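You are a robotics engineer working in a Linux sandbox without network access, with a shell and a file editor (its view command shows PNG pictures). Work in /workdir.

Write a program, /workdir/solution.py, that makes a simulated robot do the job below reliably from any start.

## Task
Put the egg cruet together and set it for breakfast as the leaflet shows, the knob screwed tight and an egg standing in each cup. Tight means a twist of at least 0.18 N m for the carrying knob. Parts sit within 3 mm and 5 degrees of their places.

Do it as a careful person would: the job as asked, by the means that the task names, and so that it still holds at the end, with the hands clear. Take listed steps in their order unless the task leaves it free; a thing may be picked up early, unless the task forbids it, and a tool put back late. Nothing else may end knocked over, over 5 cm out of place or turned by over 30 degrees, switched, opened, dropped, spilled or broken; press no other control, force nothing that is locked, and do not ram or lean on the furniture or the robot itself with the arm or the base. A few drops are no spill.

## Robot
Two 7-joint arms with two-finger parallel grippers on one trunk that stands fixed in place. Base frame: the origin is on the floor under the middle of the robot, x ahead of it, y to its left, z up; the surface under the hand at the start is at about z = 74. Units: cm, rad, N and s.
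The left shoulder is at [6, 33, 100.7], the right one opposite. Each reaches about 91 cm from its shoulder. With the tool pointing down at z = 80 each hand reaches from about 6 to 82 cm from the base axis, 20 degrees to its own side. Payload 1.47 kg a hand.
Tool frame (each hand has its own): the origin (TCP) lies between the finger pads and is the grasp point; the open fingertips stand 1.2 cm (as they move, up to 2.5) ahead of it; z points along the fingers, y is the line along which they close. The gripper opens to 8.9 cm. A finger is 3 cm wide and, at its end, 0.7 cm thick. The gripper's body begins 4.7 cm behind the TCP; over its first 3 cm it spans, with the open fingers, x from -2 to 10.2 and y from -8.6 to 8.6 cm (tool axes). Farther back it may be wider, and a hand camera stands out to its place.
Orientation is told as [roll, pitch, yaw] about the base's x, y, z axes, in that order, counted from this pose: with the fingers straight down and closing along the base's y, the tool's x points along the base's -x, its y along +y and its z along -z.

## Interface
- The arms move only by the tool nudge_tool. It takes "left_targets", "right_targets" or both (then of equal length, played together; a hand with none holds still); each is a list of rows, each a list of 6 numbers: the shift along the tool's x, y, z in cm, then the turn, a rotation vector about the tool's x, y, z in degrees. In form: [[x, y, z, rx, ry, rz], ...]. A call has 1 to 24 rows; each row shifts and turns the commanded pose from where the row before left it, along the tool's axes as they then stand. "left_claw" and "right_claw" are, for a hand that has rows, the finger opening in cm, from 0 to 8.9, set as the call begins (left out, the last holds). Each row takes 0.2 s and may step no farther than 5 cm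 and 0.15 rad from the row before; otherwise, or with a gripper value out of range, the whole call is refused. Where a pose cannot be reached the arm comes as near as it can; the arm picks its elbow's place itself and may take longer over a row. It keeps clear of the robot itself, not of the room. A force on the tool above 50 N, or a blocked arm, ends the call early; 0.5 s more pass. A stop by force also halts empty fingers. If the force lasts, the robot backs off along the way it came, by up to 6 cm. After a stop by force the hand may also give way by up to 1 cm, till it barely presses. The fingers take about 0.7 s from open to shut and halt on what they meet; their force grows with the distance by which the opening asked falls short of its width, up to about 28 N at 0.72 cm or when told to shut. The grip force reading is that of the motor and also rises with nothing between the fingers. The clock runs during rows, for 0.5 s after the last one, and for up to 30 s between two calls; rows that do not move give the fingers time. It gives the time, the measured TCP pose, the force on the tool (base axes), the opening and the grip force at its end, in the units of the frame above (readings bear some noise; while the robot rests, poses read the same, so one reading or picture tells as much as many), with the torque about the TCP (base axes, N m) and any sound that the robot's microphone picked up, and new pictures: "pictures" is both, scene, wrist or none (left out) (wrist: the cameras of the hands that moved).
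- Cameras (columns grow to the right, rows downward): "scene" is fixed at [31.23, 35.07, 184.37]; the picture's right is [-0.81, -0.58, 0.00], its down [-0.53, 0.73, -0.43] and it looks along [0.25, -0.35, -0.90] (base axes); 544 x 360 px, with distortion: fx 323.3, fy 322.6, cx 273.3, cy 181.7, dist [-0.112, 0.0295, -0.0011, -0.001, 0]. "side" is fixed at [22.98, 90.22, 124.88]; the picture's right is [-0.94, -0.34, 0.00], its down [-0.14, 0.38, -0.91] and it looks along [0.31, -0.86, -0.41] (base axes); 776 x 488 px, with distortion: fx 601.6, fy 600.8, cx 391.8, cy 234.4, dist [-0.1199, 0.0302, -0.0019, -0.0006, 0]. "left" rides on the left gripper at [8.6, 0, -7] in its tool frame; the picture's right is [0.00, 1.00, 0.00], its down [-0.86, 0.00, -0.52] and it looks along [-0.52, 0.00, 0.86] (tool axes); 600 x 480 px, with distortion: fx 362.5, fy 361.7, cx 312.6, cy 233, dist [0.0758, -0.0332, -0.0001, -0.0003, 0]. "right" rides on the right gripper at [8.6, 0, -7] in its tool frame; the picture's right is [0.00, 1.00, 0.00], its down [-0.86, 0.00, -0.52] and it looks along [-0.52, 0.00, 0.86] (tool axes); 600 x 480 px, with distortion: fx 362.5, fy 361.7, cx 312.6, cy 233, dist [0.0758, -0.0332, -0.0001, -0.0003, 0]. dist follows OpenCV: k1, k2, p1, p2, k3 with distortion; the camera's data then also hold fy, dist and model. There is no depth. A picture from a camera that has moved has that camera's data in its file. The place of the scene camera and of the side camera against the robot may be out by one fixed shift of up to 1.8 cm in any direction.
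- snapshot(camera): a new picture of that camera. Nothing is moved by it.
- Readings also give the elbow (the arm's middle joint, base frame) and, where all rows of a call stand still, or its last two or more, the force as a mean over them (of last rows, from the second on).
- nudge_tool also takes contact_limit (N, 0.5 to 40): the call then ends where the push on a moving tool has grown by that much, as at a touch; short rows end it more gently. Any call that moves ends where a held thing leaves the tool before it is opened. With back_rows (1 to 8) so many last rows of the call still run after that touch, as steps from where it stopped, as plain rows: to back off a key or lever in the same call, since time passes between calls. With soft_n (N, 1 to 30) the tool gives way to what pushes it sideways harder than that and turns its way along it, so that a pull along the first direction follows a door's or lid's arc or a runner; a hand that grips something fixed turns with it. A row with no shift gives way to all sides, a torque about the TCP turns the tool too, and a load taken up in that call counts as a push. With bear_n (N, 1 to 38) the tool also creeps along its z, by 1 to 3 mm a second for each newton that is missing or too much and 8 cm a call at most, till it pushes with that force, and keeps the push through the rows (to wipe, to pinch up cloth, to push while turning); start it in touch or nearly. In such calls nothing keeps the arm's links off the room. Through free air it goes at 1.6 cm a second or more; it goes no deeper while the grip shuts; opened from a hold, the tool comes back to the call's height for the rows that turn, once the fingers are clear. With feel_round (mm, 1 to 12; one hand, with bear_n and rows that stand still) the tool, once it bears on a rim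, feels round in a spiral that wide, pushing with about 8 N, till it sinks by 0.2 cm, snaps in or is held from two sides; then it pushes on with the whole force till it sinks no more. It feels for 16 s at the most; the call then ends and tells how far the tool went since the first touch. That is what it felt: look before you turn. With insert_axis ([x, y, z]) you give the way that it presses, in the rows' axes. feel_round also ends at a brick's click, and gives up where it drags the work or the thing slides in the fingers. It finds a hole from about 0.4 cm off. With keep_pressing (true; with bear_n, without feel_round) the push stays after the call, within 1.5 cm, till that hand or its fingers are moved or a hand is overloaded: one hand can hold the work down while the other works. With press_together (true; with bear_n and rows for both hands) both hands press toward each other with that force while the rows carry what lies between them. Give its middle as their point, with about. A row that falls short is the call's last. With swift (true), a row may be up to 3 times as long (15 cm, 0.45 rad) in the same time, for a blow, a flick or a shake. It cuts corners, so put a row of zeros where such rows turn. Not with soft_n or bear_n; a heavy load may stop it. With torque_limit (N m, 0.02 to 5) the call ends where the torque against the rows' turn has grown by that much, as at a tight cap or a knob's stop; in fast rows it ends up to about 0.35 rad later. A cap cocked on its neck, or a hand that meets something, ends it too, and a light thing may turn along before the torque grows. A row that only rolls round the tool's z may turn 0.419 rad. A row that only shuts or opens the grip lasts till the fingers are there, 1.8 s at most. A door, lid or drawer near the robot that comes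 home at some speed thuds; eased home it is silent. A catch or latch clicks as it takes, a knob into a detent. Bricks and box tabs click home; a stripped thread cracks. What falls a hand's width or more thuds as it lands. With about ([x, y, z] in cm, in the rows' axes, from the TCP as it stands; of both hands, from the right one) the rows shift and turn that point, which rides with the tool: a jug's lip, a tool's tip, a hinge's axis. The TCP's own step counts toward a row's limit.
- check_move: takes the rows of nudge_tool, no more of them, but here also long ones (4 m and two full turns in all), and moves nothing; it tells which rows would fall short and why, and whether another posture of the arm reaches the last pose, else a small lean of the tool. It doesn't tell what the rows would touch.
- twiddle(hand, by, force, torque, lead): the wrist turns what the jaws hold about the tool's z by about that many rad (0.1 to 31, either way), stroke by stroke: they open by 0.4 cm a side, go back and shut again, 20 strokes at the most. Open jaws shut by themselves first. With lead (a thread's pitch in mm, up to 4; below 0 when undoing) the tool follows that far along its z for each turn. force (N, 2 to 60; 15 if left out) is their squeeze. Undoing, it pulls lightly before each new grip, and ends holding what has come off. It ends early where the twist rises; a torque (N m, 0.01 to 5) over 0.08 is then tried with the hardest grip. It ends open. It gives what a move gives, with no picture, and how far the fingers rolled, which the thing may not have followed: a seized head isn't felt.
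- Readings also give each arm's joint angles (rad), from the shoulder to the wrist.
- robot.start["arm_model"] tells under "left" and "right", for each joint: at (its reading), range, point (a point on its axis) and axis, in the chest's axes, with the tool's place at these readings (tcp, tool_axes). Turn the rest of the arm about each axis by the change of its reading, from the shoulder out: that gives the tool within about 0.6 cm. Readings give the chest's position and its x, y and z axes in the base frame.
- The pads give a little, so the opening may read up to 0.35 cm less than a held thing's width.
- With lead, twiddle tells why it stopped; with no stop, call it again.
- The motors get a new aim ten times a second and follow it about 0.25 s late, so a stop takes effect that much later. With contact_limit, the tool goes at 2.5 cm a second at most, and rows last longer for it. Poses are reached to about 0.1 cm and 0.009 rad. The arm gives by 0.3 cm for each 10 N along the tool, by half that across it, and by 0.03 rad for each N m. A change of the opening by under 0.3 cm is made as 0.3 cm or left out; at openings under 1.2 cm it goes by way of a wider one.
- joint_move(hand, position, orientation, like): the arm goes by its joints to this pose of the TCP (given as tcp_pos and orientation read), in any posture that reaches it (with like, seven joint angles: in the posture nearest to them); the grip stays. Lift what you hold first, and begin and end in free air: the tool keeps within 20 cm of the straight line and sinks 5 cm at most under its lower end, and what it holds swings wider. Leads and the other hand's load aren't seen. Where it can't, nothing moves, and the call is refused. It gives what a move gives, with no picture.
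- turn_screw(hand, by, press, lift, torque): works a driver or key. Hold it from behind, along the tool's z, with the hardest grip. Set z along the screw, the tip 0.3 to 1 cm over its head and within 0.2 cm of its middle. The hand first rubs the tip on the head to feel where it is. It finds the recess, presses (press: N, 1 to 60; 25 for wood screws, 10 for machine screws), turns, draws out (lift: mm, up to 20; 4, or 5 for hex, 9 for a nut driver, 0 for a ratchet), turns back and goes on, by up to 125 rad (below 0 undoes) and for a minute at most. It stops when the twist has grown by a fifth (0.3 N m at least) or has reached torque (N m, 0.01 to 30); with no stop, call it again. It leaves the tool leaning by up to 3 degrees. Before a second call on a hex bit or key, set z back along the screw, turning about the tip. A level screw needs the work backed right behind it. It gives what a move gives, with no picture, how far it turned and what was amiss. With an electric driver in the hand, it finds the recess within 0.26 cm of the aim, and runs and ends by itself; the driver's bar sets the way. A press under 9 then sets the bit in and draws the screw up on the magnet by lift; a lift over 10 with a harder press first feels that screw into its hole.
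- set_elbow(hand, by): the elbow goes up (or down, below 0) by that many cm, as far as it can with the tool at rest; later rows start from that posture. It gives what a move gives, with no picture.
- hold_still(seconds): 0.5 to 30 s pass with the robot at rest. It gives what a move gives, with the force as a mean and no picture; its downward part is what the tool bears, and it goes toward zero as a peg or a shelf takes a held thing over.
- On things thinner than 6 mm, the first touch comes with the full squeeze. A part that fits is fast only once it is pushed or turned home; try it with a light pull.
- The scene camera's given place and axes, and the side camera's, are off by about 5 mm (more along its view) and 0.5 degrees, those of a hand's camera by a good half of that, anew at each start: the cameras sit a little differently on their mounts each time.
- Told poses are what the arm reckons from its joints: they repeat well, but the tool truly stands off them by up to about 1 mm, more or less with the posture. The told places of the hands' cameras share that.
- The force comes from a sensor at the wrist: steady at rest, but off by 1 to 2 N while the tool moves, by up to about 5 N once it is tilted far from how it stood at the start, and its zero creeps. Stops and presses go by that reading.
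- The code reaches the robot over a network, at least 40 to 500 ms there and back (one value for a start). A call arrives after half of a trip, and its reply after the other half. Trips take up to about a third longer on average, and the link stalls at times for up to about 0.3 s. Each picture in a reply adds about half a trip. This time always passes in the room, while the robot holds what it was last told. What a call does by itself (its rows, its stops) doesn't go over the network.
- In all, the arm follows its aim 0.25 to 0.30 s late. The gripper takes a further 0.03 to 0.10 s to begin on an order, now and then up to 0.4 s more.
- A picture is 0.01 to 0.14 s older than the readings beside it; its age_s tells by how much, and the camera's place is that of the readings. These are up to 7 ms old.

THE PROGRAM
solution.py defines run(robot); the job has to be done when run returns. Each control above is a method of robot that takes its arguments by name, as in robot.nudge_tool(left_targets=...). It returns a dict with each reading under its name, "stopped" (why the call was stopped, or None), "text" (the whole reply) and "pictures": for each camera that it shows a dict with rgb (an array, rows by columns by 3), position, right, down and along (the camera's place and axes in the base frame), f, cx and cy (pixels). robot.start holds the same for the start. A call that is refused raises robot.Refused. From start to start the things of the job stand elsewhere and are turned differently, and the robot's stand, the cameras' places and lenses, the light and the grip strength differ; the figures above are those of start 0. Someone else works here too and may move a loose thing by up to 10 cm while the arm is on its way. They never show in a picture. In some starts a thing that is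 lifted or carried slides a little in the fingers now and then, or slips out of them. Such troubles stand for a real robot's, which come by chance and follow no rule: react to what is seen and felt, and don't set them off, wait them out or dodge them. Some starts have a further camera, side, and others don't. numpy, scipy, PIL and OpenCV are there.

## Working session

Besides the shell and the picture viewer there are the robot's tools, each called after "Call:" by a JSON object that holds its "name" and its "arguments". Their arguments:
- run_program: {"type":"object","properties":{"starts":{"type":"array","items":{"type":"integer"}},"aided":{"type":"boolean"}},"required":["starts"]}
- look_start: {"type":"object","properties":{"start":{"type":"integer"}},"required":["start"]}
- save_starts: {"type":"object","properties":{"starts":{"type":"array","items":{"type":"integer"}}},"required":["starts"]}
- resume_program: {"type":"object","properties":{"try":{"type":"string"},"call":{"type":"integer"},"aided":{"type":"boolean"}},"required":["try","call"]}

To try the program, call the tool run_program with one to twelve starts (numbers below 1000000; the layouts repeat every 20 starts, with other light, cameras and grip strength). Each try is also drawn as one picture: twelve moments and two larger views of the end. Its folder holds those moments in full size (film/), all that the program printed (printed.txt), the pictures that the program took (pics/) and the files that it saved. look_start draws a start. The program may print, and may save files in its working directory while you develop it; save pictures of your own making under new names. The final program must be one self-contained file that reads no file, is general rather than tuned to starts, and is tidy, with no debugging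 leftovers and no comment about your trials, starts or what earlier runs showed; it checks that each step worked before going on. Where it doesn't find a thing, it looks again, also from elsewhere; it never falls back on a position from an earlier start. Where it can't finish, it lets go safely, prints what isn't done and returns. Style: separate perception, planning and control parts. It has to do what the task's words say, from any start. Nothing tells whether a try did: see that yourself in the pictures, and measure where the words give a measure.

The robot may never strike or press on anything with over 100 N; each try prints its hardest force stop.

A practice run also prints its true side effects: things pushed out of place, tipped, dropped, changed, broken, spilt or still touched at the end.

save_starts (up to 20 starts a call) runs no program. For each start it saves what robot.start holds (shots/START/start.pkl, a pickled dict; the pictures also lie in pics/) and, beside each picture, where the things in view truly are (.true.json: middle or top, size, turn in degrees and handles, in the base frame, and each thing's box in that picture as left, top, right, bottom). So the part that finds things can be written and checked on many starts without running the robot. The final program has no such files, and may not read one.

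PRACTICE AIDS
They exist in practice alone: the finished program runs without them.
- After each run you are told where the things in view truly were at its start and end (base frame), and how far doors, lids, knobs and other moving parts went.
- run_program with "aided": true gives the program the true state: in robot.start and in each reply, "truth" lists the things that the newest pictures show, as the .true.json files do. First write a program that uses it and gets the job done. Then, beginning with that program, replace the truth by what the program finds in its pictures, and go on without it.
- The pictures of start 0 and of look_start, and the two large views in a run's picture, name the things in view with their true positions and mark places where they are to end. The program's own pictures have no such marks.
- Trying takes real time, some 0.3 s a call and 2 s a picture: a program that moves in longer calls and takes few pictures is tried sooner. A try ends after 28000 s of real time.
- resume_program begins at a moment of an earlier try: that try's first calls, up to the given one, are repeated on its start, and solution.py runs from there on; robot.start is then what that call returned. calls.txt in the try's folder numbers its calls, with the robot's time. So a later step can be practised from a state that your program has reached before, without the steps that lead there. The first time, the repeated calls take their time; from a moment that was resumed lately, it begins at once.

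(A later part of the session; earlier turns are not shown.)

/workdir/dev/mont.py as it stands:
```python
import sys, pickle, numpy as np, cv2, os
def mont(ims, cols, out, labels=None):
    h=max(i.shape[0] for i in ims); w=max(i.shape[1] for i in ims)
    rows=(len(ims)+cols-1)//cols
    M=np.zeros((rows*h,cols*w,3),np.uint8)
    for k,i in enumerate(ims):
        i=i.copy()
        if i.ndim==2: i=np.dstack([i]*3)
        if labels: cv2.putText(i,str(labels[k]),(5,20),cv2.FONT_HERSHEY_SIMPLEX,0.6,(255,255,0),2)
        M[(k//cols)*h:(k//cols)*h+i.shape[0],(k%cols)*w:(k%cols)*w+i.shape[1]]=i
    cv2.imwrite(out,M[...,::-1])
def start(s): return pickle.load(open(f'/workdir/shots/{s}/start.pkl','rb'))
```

View /workdir/tmp/m_side_0.png

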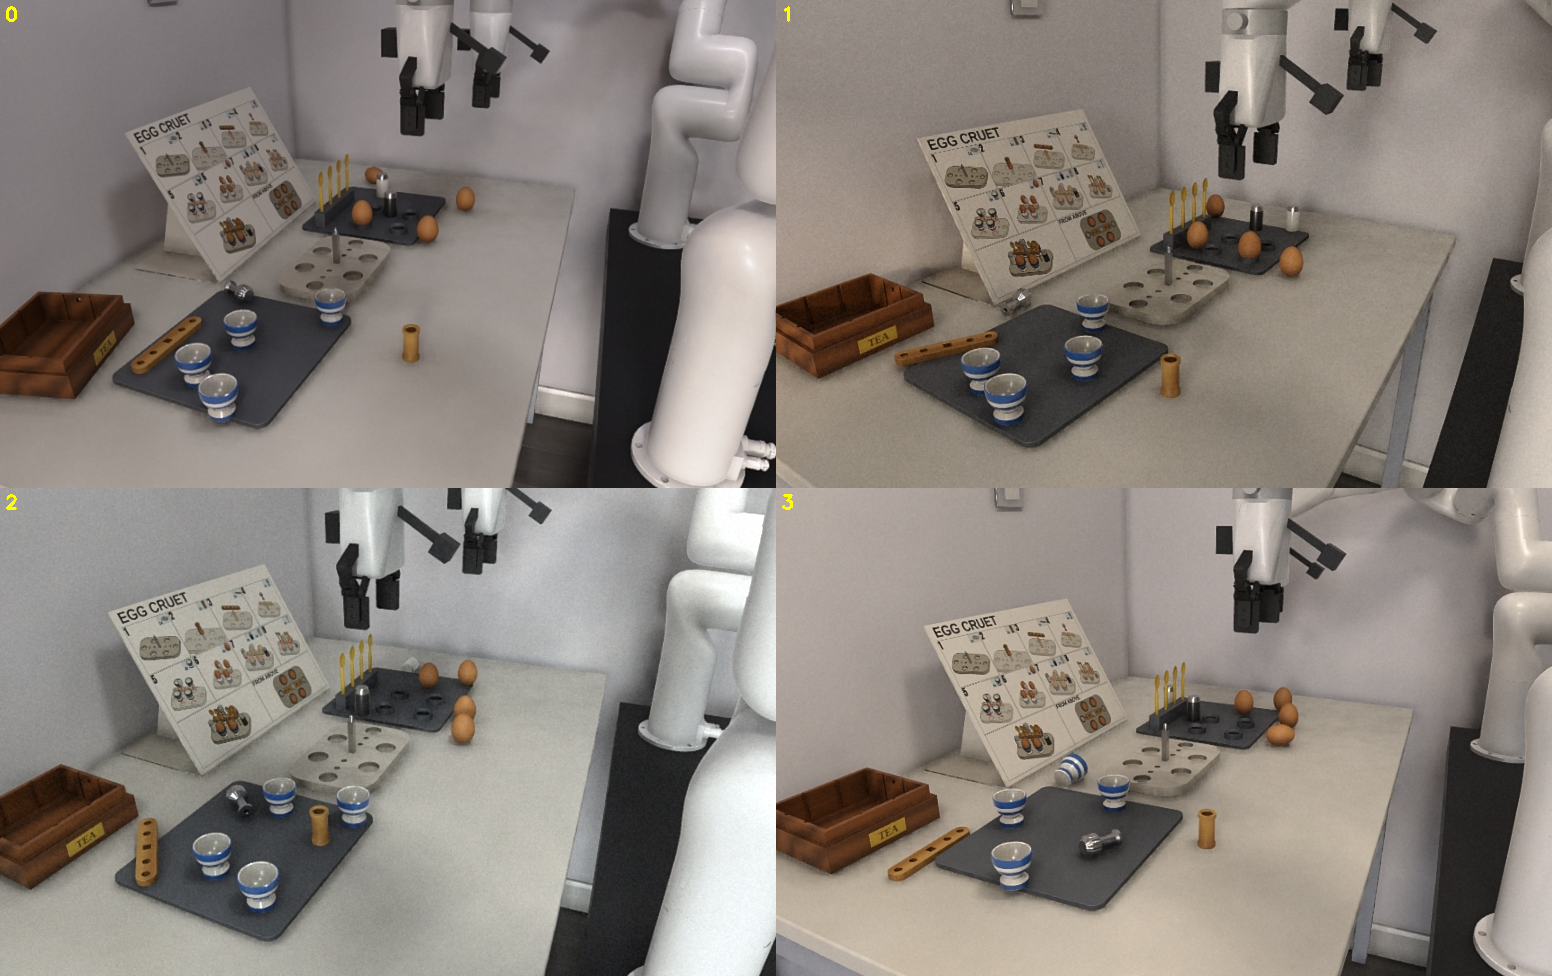

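View /workdir/tmp/m_left_0.png

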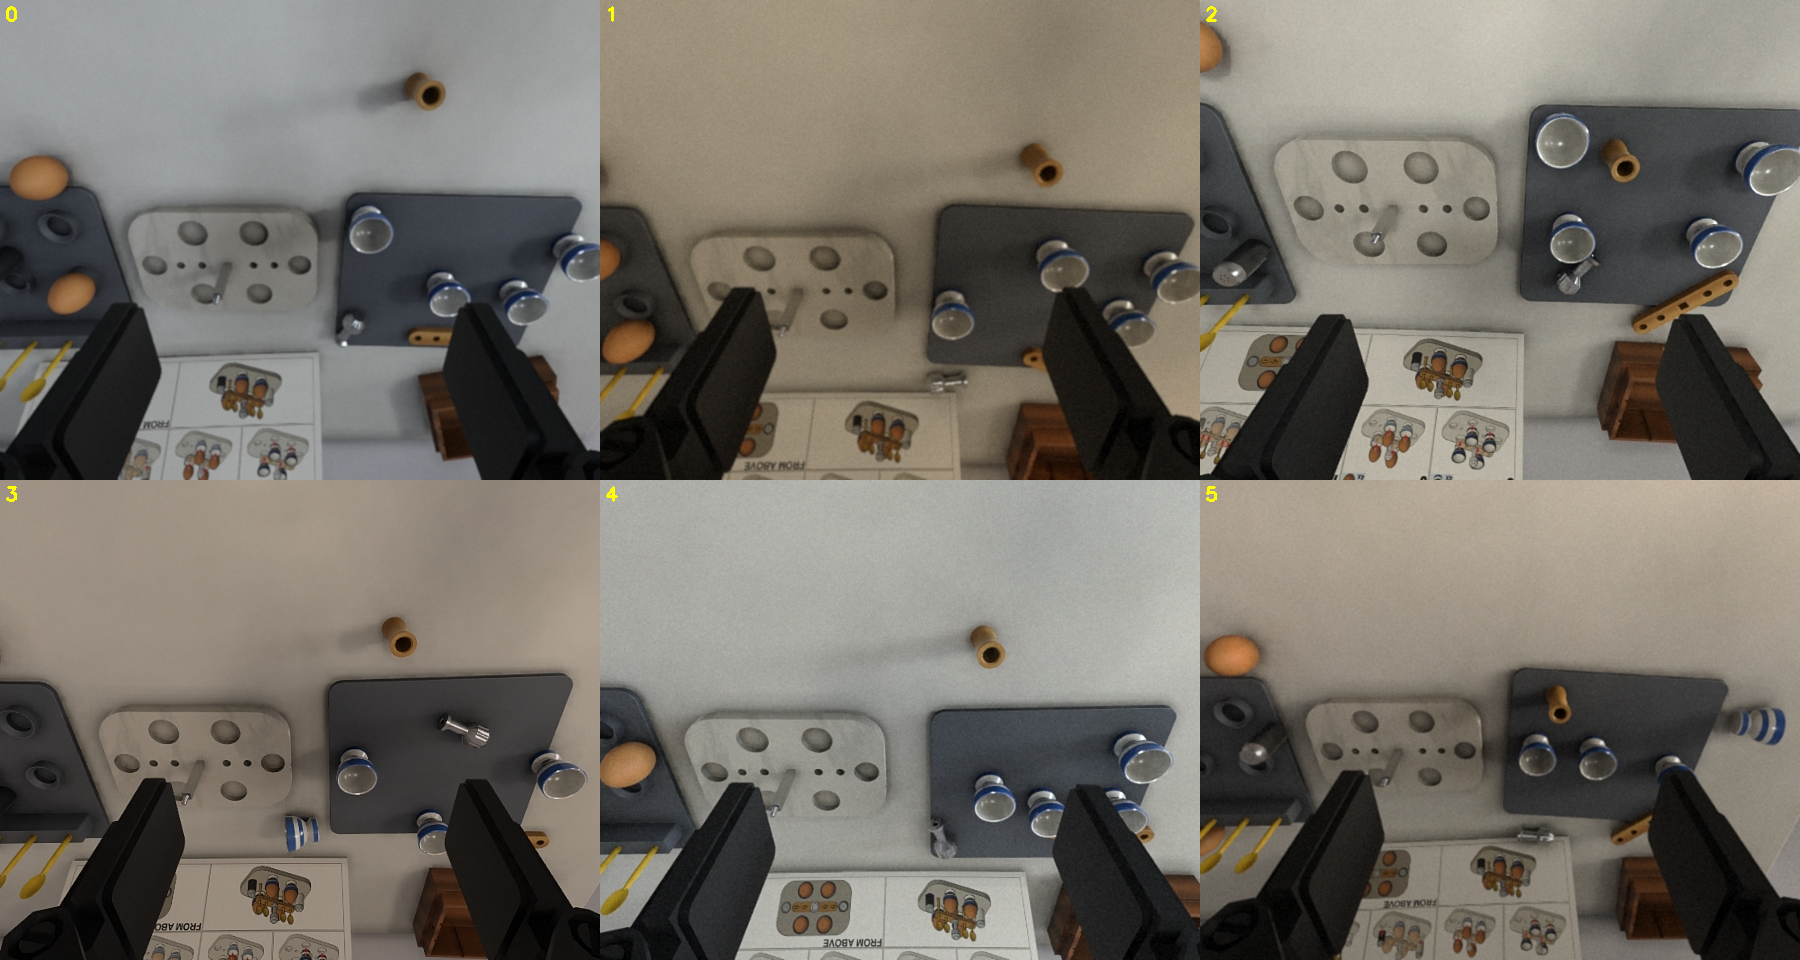

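View /workdir/tmp/m_right_0.png

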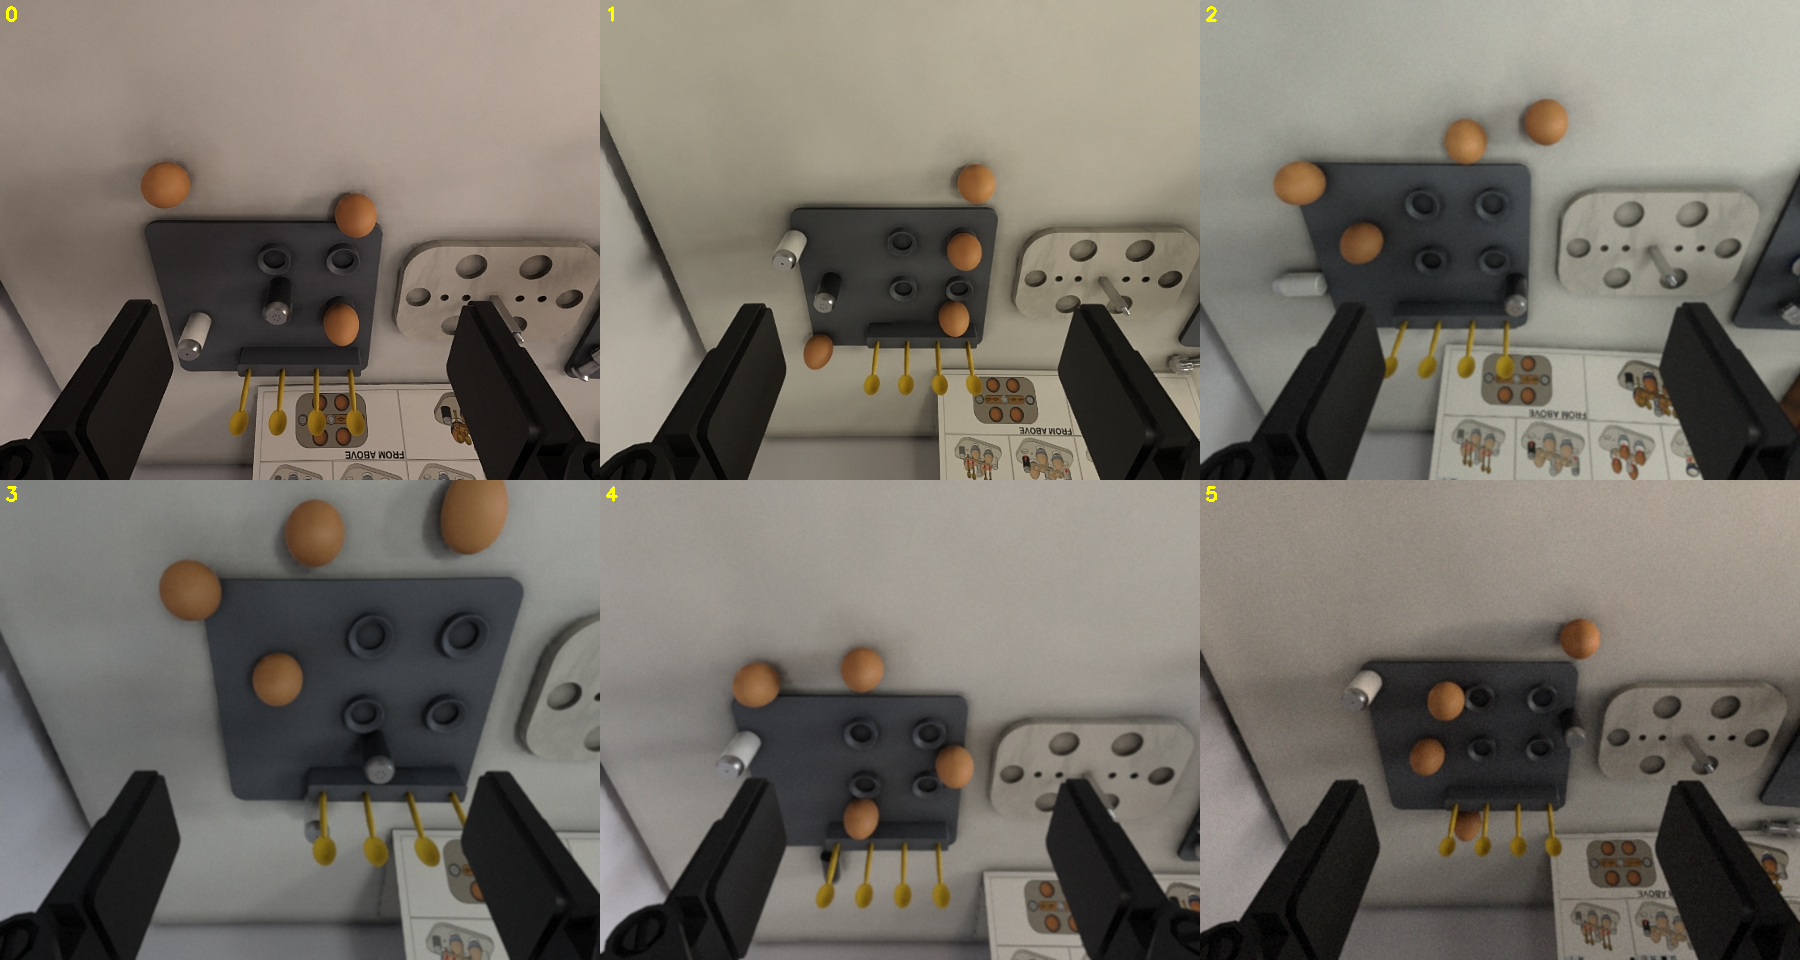

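```bash
cd /workdir/dev; cat >> mont.py <<'E'
import json,glob
def truth(s):
    out=[]
    for f in sorted(glob.glob(f'/workdir/shots/{s}/pics/*.true.json')):
        for t in json.load(open(f))['things']:
            if not any(o['name']==t['name'] and o['centre']==t['centre'] for o in out): out.append(t)
    return out
E
python3 -c "
from mont import *
for s in range(20):
    d=start(s)
    print('---',s,d['left_tcp_pos'],d['right_tcp_pos'],d['chest position'], d['pictures']['scene']['position'], d['pictures']['side']['position'])
    T=truth(s)
    names=[]
    for t in T:
        if t['name'] not in names: names.append(t['name'])
    for n in sorted(names):
        print('  ',n,[t['size'] for t in T if t['name']==n][0] if s<20 else '',' | '.join('%.0f,%.0f,%.1f y%d t%d'%(*t['centre'],t['yaw'],t['tilt']) for t in T if t['name']==n and (n!='egg spoon' or t is [u for u in T if u['name']==n][0])))
"
```

```text
--- 0 [44.45, 12.62, 106.03] [41.91, -19.52, 103.28] [0.0, 0.01, 100.68] [ 31.23  35.07 184.37] [ 22.98  90.22 124.88]
   boiled egg [4.3, 4.3, 5.7] 51,-15,76.8 y69 t0 | 48,-34,76.8 y81 t0 | 66,-16,77.9 y-90 t0 | 74,-44,76.2 y63 t89
   egg cup [4.9, 4.9, 4.4] 60,44,77.1 y67 t0 | 66,30,77.1 y142 t0 | 67,39,77.1 y-91 t0 | 57,20,77.1 y77 t0
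   egg spoon [2.1, 0.7, 11.7] 74,-14,80.7 y-90 t0
   pepper pot [2.9, 2.9, 5.6] 62,-24,77.7 y13 t0
   salt pot [2.9, 2.9, 5.6] 68,-34,77.7 y-20 t0
   spoon bar [14.2, 2.6, 1.0] 76,34,75.4 y-91 t0
   wooden column [2.4, 2.4, 4.9] 42,24,76.4 y20 t0
--- 1 [43.43, 15.87, 101.65] [40.18, -23.0, 109.11] [-0.0, 0.02, 100.69] [ 36.32   9.91 186.23] [ 12.24  85.4  117.1 ]
   boiled egg [4.3, 4.3, 5.7] 57,-17,77.9 y-90 t0 | 49,-16,76.8 y30 t0 | 69,-18,77.7 y171 t0 | 76,-38,77.7 y136 t0
   egg cup [4.9, 4.9, 4.4] 59,44,77.1 y-159 t0 | 65,21,77.1 y151 t0 | 66,41,77.1 y-93 t0 | 58,32,77.1 y134 t0
   egg spoon [2.1, 0.7, 11.7] 74,-16,80.7 y-90 t0
   pepper pot [2.9, 2.9, 5.6] 64,-35,77.7 y-132 t0
   salt pot [2.9, 2.9, 5.6] 57,-39,77.7 y20 t0
   spoon bar [14.2, 2.6, 1.0] 78,37,75.4 y62 t0
   wooden column [2.4, 2.4, 4.9] 47,28,76.4 y-55 t0
--- 2 [48.41, 10.45, 104.82] [42.14, -19.22, 106.34] [-0.0, 0.0, 100.71] [ 74.5    9.77 181.43] [ 19.5   77.79 124.34]
   boiled egg [4.3, 4.3, 5.7] 43,-16,76.8 y109 t0 | 45,-24,76.8 y135 t0 | 49,-42,77.7 y-99 t0 | 56,-37,77.7 y114 t0
   egg cup [4.9, 4.9, 4.4] 53,34,77.1 y-92 t0 | 50,15,77.1 y74 t0 | 61,32,77.1 y-92 t0 | 61,17,77.1 y1 t0
   egg spoon [2.1, 0.7, 11.7] 69,-20,80.7 y-90 t0
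   pepper pot [2.9, 2.9, 5.6] 64,-19,77.7 y-24 t0
   salt pot [2.9, 2.9, 5.6] 64,-47,75.4 y-179 t90
   spoon bar [14.2, 2.6, 1.0] 72,32,75.4 y131 t0
   wooden column [2.4, 2.4, 4.9] 52,21,77.3 y111 t0
--- 3 [43.22, 16.6, 104.16] [54.83, -29.77, 99.45] [-0.01, 0.01, 100.7] [ 34.92  29.53 185.91] [ 20.67  94.78 115.48]
   boiled egg [4.3, 4.3, 5.7] 49,-30,76.8 y75 t0 | 48,-19,76.2 y109 t83 | 61,-33,77.7 y-42 t0 | 53,-39,77.7 y-58 t0
   egg cup [4.9, 4.9, 4.4] 63,45,77.1 y-67 t0 | 63,22,77.1 y28 t0 | 74,33,77.1 y-31 t0 | 76,15,76.0 y169 t79
   egg spoon [2.1, 0.7, 11.7] 74,-16,80.7 y-90 t0
   pepper pot [2.9, 2.9, 5.6] 69,-24,77.7 y31 t0
   salt pot [2.9, 2.9, 5.6] 78,-30,77.7 y95 t0
   spoon bar [14.2, 2.6, 1.0] 78,44,74.5 y-89 t0
   wooden column [2.4, 2.4, 4.9] 46,25,76.4 y48 t0
--- 4 [43.06, 17.06, 102.93] [42.32, -18.73, 103.25] [-0.01, -0.01, 100.7] [ 37.78  19.93 184.42] [ 39.39  91.6  125.54]
   boiled egg [4.3, 4.3, 5.7] 49,-24,76.8 y27 t0 | 50,-35,76.8 y-169 t0 | 61,-14,77.7 y-157 t0 | 69,-26,77.7 y171 t0
   egg cup [4.9, 4.9, 4.4] 59,42,77.1 y-88 t0 | 65,27,77.1 y19 t0 | 68,42,77.1 y-88 t0 | 68,34,77.1 y-88 t0
   egg spoon [2.1, 0.7, 11.7] 74,-16,80.7 y-90 t0
   pepper pot [2.9, 2.9, 5.6] 82,-31,75.4 y89 t90
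   salt pot [2.9, 2.9, 5.6] 59,-39,77.7 y136 t0
   spoon bar [14.2, 2.6, 1.0] 74,42,75.4 y87 t0
   wooden column [2.4, 2.4, 4.9] 47,24,76.4 y-103 t0
--- 5 [36.78, 13.2, 108.27] [38.64, -25.48, 109.06] [0.0, -0.01, 100.69] [ 34.   -16.3  180.62] [ 26.4   87.22 108.17]
   boiled egg [4.3, 4.3, 5.7] 44,-18,76.8 y63 t0 | 52,-34,77.7 y2 t0 | 73,-33,77.7 y92 t0 | 60,-37,77.7 y-73 t0
   egg cup [4.9, 4.9, 4.4] 54,44,76.0 y-38 t79 | 57,16,77.1 y101 t0 | 61,35,77.1 y-94 t0 | 58,24,77.1 y165 t0
   egg spoon [2.1, 0.7, 11.7] 69,-20,80.7 y-90 t0
   pepper pot [2.9, 2.9, 5.6] 56,-18,77.7 y164 t0
   salt pot [2.9, 2.9, 5.6] 50,-44,77.7 y162 t0
   spoon bar [14.2, 2.6, 1.0] 72,34,75.4 y-47 t0
   wooden column [2.4, 2.4, 4.9] 50,19,77.3 y78 t0
--- 6 [36.12, 15.09, 109.05] [41.1, -21.19, 107.49] [-0.01, 0.0, 100.69] [ 35.35  26.38 180.02] [ 22.57  84.43 129.47]
   boiled egg [4.3, 4.3, 5.7] 49,-22,76.8 y2 t0 | 49,-5,76.8 y118 t0 | 64,-16,77.7 y153 t0 | 72,-20,77.5 y-97 t37
   egg cup [4.9, 4.9, 4.4] 57,45,77.1 y-90 t0 | 65,27,77.1 y-170 t0 | 66,45,77.1 y-90 t0 | 66,36,77.1 y-90 t0
   egg spoon [2.1, 0.7, 11.7] 76,-9,80.7 y-92 t0
   pepper pot [2.9, 2.9, 5.6] 76,-32,77.7 y-137 t0
   salt pot [2.9, 2.9, 5.6] 65,-29,77.7 y-16 t0
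   spoon bar [14.2, 2.6, 1.0] 77,40,75.4 y37 t0
   wooden column [2.4, 2.4, 4.9] 49,28,75.2 y-91 t90
--- 7 [37.15, 12.26, 108.65] [41.17, -21.07, 109.06] [-0.02, -0.01, 100.69] [ 21.33  24.77 188.85] [  6.66  99.04 113.35]
   boiled egg [4.3, 4.3, 5.7] 48,-18,77.7 y-128 t0 | 43,-10,76.8 y150 t0 | 57,-10,77.7 y-59 t0 | 78,-31,76.2 y-49 t86
   egg cup [4.9, 4.9, 4.4] 63,46,77.1 y-172 t0 | 59,36,77.1 y28 t0 | 61,29,77.1 y13 t0 | 72,32,77.1 y3 t0
   egg spoon [2.1, 0.7, 11.7] 69,-10,80.7 y-90 t0
   pepper pot [2.9, 2.9, 5.6] 73,-10,77.7 y70 t0
   salt pot [2.9, 2.9, 5.6] 57,-21,77.7 y-165 t0
   spoon bar [14.2, 2.6, 1.0] 72,45,75.4 y-85 t0
   wooden column [2.4, 2.4, 4.9] 36,45,76.4 y-118 t0
--- 8 [37.1, 12.52, 108.49] [47.35, -33.16, 103.87] [0.0, -0.01, 100.7] [ 13.78  22.21 220.59] [ -4.77  79.09 118.26]
   boiled egg [4.3, 4.3, 5.7] 42,-26,76.8 y55 t0 | 43,-34,76.2 y-80 t83 | 54,-36,77.7 y26 t0 | 79,-40,76.2 y-58 t84
   egg cup [4.9, 4.9, 4.4] 53,35,77.1 y-88 t0 | 72,16,77.1 y115 t0 | 62,37,77.1 y-129 t0 | 64,27,77.1 y136 t0
   egg spoon [2.1, 0.7, 11.7] 69,-20,80.7 y-90 t0
   pepper pot [2.9, 2.9, 5.6] 59,-18,77.7 y-3 t0
   salt pot [2.9, 2.9, 5.6] 63,-33,77.7 y112 t0
   spoon bar [14.2, 2.6, 1.0] 72,34,75.4 y-75 t0
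   wooden column [2.4, 2.4, 4.9] 38,19,76.4 y26 t0
--- 9 [45.7, 7.1, 99.48] [38.0, -26.38, 106.6] [0.0, -0.0, 100.7] [ 31.13  31.97 184.24] [  5.74  87.47 118.05]
   boiled egg [4.3, 4.3, 5.7] 44,-22,76.8 y-32 t0 | 45,-36,76.8 y15 t0 | 55,-25,77.1 y-56 t90 | 64,-31,77.7 y13 t0
   egg cup [4.9, 4.9, 4.4] 54,35,77.1 y-93 t0 | 59,26,77.1 y36 t0 | 67,22,77.1 y-45 t0 | 72,44,76.0 y-45 t79
   egg spoon [2.1, 0.7, 11.7] 69,-20,80.7 y-90 t0
   pepper pot [2.9, 2.9, 5.6] 70,-41,77.7 y-123 t0
   salt pot [2.9, 2.9, 5.6] 58,-41,77.7 y-114 t0
   spoon bar [14.2, 2.6, 1.0] 54,18,75.4 y165 t0
   wooden column [2.4, 2.4, 4.9] 35,35,76.4 y-22 t0
--- 10 [42.2, 19.07, 108.0] [36.54, -14.11, 108.0] [-0.01, 0.02, 100.69] [ 14.16  14.9  220.86] [-14.97 116.53 145.87]
   boiled egg [4.3, 4.3, 5.7] 41,-22,76.2 y60 t83 | 44,2,76.8 y179 t0 | 60,-6,77.7 y35 t0 | 61,-18,77.7 y178 t0
   egg cup [4.9, 4.9, 4.4] 53,58,76.0 y172 t79 | 54,39,77.1 y-167 t0 | 61,45,77.1 y-168 t0 | 62,34,77.1 y91 t0
   egg spoon [2.1, 0.7, 11.7] 65,-5,80.7 y-85 t0
   pepper pot [2.9, 2.9, 5.6] 64,-33,75.4 y-177 t90
   salt pot [2.9, 2.9, 5.6] 64,-24,77.7 y-37 t0
   spoon bar [14.2, 2.6, 1.0] 72,49,75.2 y-88 t35
   wooden column [2.4, 2.4, 4.9] 41,31,76.4 y-19 t0
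--- 11 [44.8, 21.4, 99.87] [42.48, -18.41, 107.06] [0.0, 0.03, 100.7] [ 31.34  18.51 187.97] [  4.77  95.98 122.49]
   boiled egg [4.3, 4.3, 5.7] 44,-24,76.3 y-73 t70 | 45,-14,76.8 y39 t0 | 62,-8,77.7 y11 t0 | 66,-29,77.7 y2 t0
   egg cup [4.9, 4.9, 4.4] 57,41,77.1 y64 t0 | 53,33,77.1 y-174 t0 | 62,54,76.1 y11 t79 | 65,35,77.1 y151 t0
   egg spoon [2.1, 0.7, 11.7] 69,-10,80.7 y-90 t0
   pepper pot [2.9, 2.9, 5.6] 76,-8,76.6 y-175 t57
   salt pot [2.9, 2.9, 5.6] 76,-13,76.7 y-111 t54
   spoon bar [14.2, 2.6, 1.0] 72,50,75.3 y69 t7
   wooden column [2.4, 2.4, 4.9] 32,32,76.4 y-71 t0
--- 12 [45.26, 9.6, 104.44] [39.01, -24.96, 106.39] [0.01, -0.02, 100.69] [ 14.43  34.31 218.29] [  6.42 119.4  137.14]
   boiled egg [4.3, 4.3, 5.7] 45,-17,76.1 y39 t95 | 51,-23,76.8 y53 t0 | 66,-21,77.7 y70 t0 | 77,-42,76.1 y0 t94
   egg cup [4.9, 4.9, 4.4] 59,23,77.1 y-157 t0 | 68,18,77.1 y-179 t0 | 59,41,77.1 y-98 t0 | 66,36,77.1 y-10 t0
   egg spoon [2.1, 0.7, 11.7] 74,-15,80.7 y-87 t0
   pepper pot [2.9, 2.9, 5.6] 63,-35,77.7 y-160 t0
   salt pot [2.9, 2.9, 5.6] 64,-14,77.7 y-29 t0
   spoon bar [14.2, 2.6, 1.0] 76,34,75.4 y88 t0
   wooden column [2.4, 2.4, 4.9] 38,23,76.4 y-176 t0
--- 13 [45.58, 8.21, 104.21] [38.53, -25.57, 107.31] [-0.01, -0.01, 100.7] [ 60.39   2.94 186.38] [ 21.57  78.81 128.4 ]
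   boiled egg [4.3, 4.3, 5.7] 45,-32,76.8 y122 t0 | 52,-41,77.7 y93 t0 | 61,-18,77.7 y-178 t0 | 60,-30,77.9 y-90 t0
   egg cup [4.9, 4.9, 4.4] 72,34,77.1 y-25 t0 | 52,15,77.1 y152 t0 | 53,28,77.1 y21 t0 | 60,14,77.1 y105 t0
   egg spoon [2.1, 0.7, 11.7] 69,-20,80.7 y-90 t0
   pepper pot [2.9, 2.9, 5.6] 55,-32,77.7 y90 t0
   salt pot [2.9, 2.9, 5.6] 60,-48,75.4 y-179 t90
   spoon bar [14.2, 2.6, 1.0] 70,22,75.4 y-3 t0
   wooden column [2.4, 2.4, 4.9] 37,28,76.4 y-159 t0
--- 14 [43.46, 15.92, 101.94] [41.45, -20.57, 102.05] [-0.01, -0.0, 100.69] [ 57.72   8.05 187.3 ] [ -5.69 116.95 122.92]
   boiled egg [4.3, 4.3, 5.7] 45,-32,76.8 y-84 t0 | 43,-25,76.1 y85 t95 | 59,-11,76.8 y-147 t68 | 60,-25,77.9 y-90 t0
   egg cup [4.9, 4.9, 4.4] 78,44,76.0 y-46 t79 | 58,28,77.1 y42 t0 | 54,36,77.1 y86 t0 | 57,19,77.1 y-91 t0
   egg spoon [2.1, 0.7, 11.7] 69,-16,80.7 y-90 t0
   pepper pot [2.9, 2.9, 5.6] 54,-39,77.7 y-27 t0
   salt pot [2.9, 2.9, 5.6] 71,-39,77.7 y98 t0
   spoon bar [14.2, 2.6, 1.0] 72,32,75.4 y-150 t0
   wooden column [2.4, 2.4, 4.9] 44,42,76.4 y158 t0
--- 15 [43.47, 15.81, 99.34] [41.92, -25.53, 108.98] [-0.0, 0.0, 100.7] [ 26.89   5.98 192.3 ] [-18.34 113.9  128.53]
   boiled egg [4.3, 4.3, 5.7] 42,-17,76.8 y178 t0 | 44,-26,76.8 y61 t0 | 78,-44,76.2 y122 t87 | 64,-28,77.0 y-125 t94
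   egg cup [4.9, 4.9, 4.4] 53,36,77.1 y-93 t0 | 57,29,77.1 y-104 t0 | 64,20,77.1 y-108 t0 | 67,44,76.1 y-101 t79
   egg spoon [2.1, 0.7, 11.7] 69,-20,80.7 y-90 t0
   pepper pot [2.9, 2.9, 5.6] 57,-19,77.7 y-110 t0
   salt pot [2.9, 2.9, 5.6] 54,-37,77.7 y23 t0
   spoon bar [14.2, 2.6, 1.0] 73,27,75.4 y-2 t0
   wooden column [2.4, 2.4, 4.9] 40,24,76.4 y-10 t0
--- 16 [43.28, 16.39, 106.43] [49.85, -24.89, 99.25] [-0.01, -0.0, 100.69] [ 23.05 -28.74 216.69] [  4.44 108.87 143.92]
   boiled egg [4.3, 4.3, 5.7] 50,-8,76.8 y29 t0 | 48,-28,76.2 y67 t84 | 74,-10,76.1 y168 t92 | 60,-14,77.7 y-29 t0
   egg cup [4.9, 4.9, 4.4] 59,42,77.1 y141 t0 | 70,22,77.1 y-76 t0 | 62,22,77.1 y-168 t0 | 60,31,77.1 y-132 t0
   egg spoon [2.1, 0.7, 11.7] 74,-16,80.7 y-90 t0
   pepper pot [2.9, 2.9, 5.6] 81,-29,75.5 y88 t90
   salt pot [2.9, 2.9, 5.6] 53,-44,75.5 y-2 t90
   spoon bar [14.2, 2.6, 1.0] 77,35,75.4 y-88 t0
   wooden column [2.4, 2.4, 4.9] 43,21,76.4 y-161 t0
--- 17 [41.03, 21.4, 107.59] [37.33, -11.97, 108.54] [-0.01, -0.0, 100.7] [ 38.89  38.61 178.93] [ 13.67  87.44 126.48]
   boiled egg [4.3, 4.3, 5.7] 55,-4,76.2 y21 t85 | 47,-16,76.8 y0 t0 | 61,-9,77.7 y-131 t0 | 69,-24,77.7 y-113 t0
   egg cup [4.9, 4.9, 4.4] 63,50,77.1 y102 t0 | 59,34,77.1 y61 t0 | 72,46,77.1 y-101 t0 | 76,33,77.1 y8 t0
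   egg spoon [2.1, 0.7, 11.7] 74,-10,80.7 y-90 t0
   pepper pot [2.9, 2.9, 5.6] 82,-18,76.5 y-94 t62
   salt pot [2.9, 2.9, 5.6] 82,-13,76.5 y-90 t64
   spoon bar [14.2, 2.6, 1.0] 79,46,75.4 y72 t0
   wooden column [2.4, 2.4, 4.9] 48,42,76.4 y-28 t0
--- 18 [45.7, 7.29, 100.08] [46.26, -35.73, 105.22] [0.0, 0.01, 100.69] [  9.85  14.11 214.85] [ 24.12  88.61 113.3 ]
   boiled egg [4.3, 4.3, 5.7] 42,-28,76.8 y-81 t0 | 44,-18,76.8 y-33 t0 | 61,-40,77.7 y-166 t0 | 70,-40,77.7 y-5 t0
   egg cup [4.9, 4.9, 4.4] 53,36,77.1 y-91 t0 | 62,21,77.1 y76 t0 | 60,40,77.1 y37 t0 | 60,30,77.1 y3 t0
   egg spoon [2.1, 0.7, 11.7] 69,-20,80.7 y-90 t0
   pepper pot [2.9, 2.9, 5.6] 58,-34,77.7 y63 t0
   salt pot [2.9, 2.9, 5.6] 72,-30,77.7 y175 t0
   spoon bar [14.2, 2.6, 1.0] 70,31,75.4 y-91 t0
   wooden column [2.4, 2.4, 4.9] 51,21,77.3 y5 t0
--- 19 [37.98, 9.46, 108.8] [58.26, -28.85, 99.41] [0.01, -0.01, 100.69] [ 30.89   3.92 185.36] [  5.09  86.02 116.6 ]
   boiled egg [4.3, 4.3, 5.7] 51,-12,76.8 y-6 t0 | 48,-21,76.8 y-60 t0 | 66,-16,77.9 y-91 t0 | 68,-27,77.7 y164 t0
   egg cup [4.9, 4.9, 4.4] 66,32,77.1 y37 t0 | 60,21,77.1 y-98 t0 | 58,49,76.0 y143 t79 | 68,19,77.1 y92 t0
   egg spoon [2.1, 0.7, 11.7] 74,-14,80.7 y-91 t0
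   pepper pot [2.9, 2.9, 5.6] 60,-35,77.7 y158 t0
   salt pot [2.9, 2.9, 5.6] 82,-30,75.4 y-92 t90
   spoon bar [14.2, 2.6, 1.0] 78,33,75.4 y116 t0
   wooden column [2.4, 2.4, 4.9] 48,23,76.4 y129 t0
```

```bash
cd /workdir/dev; cat > geo.py <<'E'
import numpy as np, cv2
def proj(p, P):
    P=np.asarray(P,float); d=P-np.asarray(p['position'])
    x=d@np.asarray(p['right']); y=d@np.asarray(p['down']); z=d@np.asarray(p['along'])
    x=x/z;y=y/z; k1,k2,p1,p2,k3=p['dist']; r2=x*x+y*y
    s=1+k1*r2+k2*r2**2+k3*r2**3
    xd=x*s+2*p1*x*y+p2*(r2+2*x*x); yd=y*s+p1*(r2+2*y*y)+2*p2*x*y
    return np.stack([p['f']*xd+p['cx'],p['fy']*yd+p['cy']],-1)
def ray(p,uv):
    uv=np.asarray(uv,float); sh=uv.shape
    K=np.array([[p['f'],0,p['cx']],[0,p['fy'],p['cy']],[0,0,1]])
    n=cv2.undistortPoints(uv.reshape(-1,1,2),K,np.asarray(p['dist'],float)).reshape(-1,2)
    d=n[:,:1]*np.asarray(p['right'])+n[:,1:]*np.asarray(p['down'])+np.asarray(p['along'])
    return (d/np.linalg.norm(d,axis=1,keepdims=True)).reshape(sh[:-1]+(3,))
def hit(p,uv,z):
    d=ray(p,uv); o=np.asarray(p['position']); t=(z-o[2])/d[...,2]
    return o+d*t[...,None]
def crop3d(p,c,r,out=240):
    uv=proj(p,c); dist=(np.asarray(c)-p['position'])@p['along']; R=r*p['f']/dist
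    M=np.array([[R*2/out,0,uv[0]-R],[0,R*2/out,uv[1]-R]])
    return cv2.warpAffine(p['rgb'],M,(out,out),flags=cv2.INTER_CUBIC|cv2.WARP_INVERSE_MAP)
E
python3 -c "
from mont import *; from geo import *
ims=[];L=[]
for s in range(6,20):
    p=start(s)['pictures']['side']
    P=np.array([[x,y,z] for x in (35,85) for y in (-48,58) for z in (74,86)])
    uv=proj(p,P); a=np.clip(uv.min(0),0,None).astype(int); b=uv.max(0).astype(int)
    im=p['rgb'][a[1]:b[1],a[0]:b[0]]; k=min(900/im.shape[1],520/im.shape[0])
    ims.append(cv2.resize(im,None,fx=k,fy=k,interpolation=cv2.INTER_CUBIC));L.append(s)
for k in range(0,14,6): mont(ims[k:k+6],2,f'../tmp/s{k//6}.png',L[k:k+6])
"
```

```text
(no output)
```

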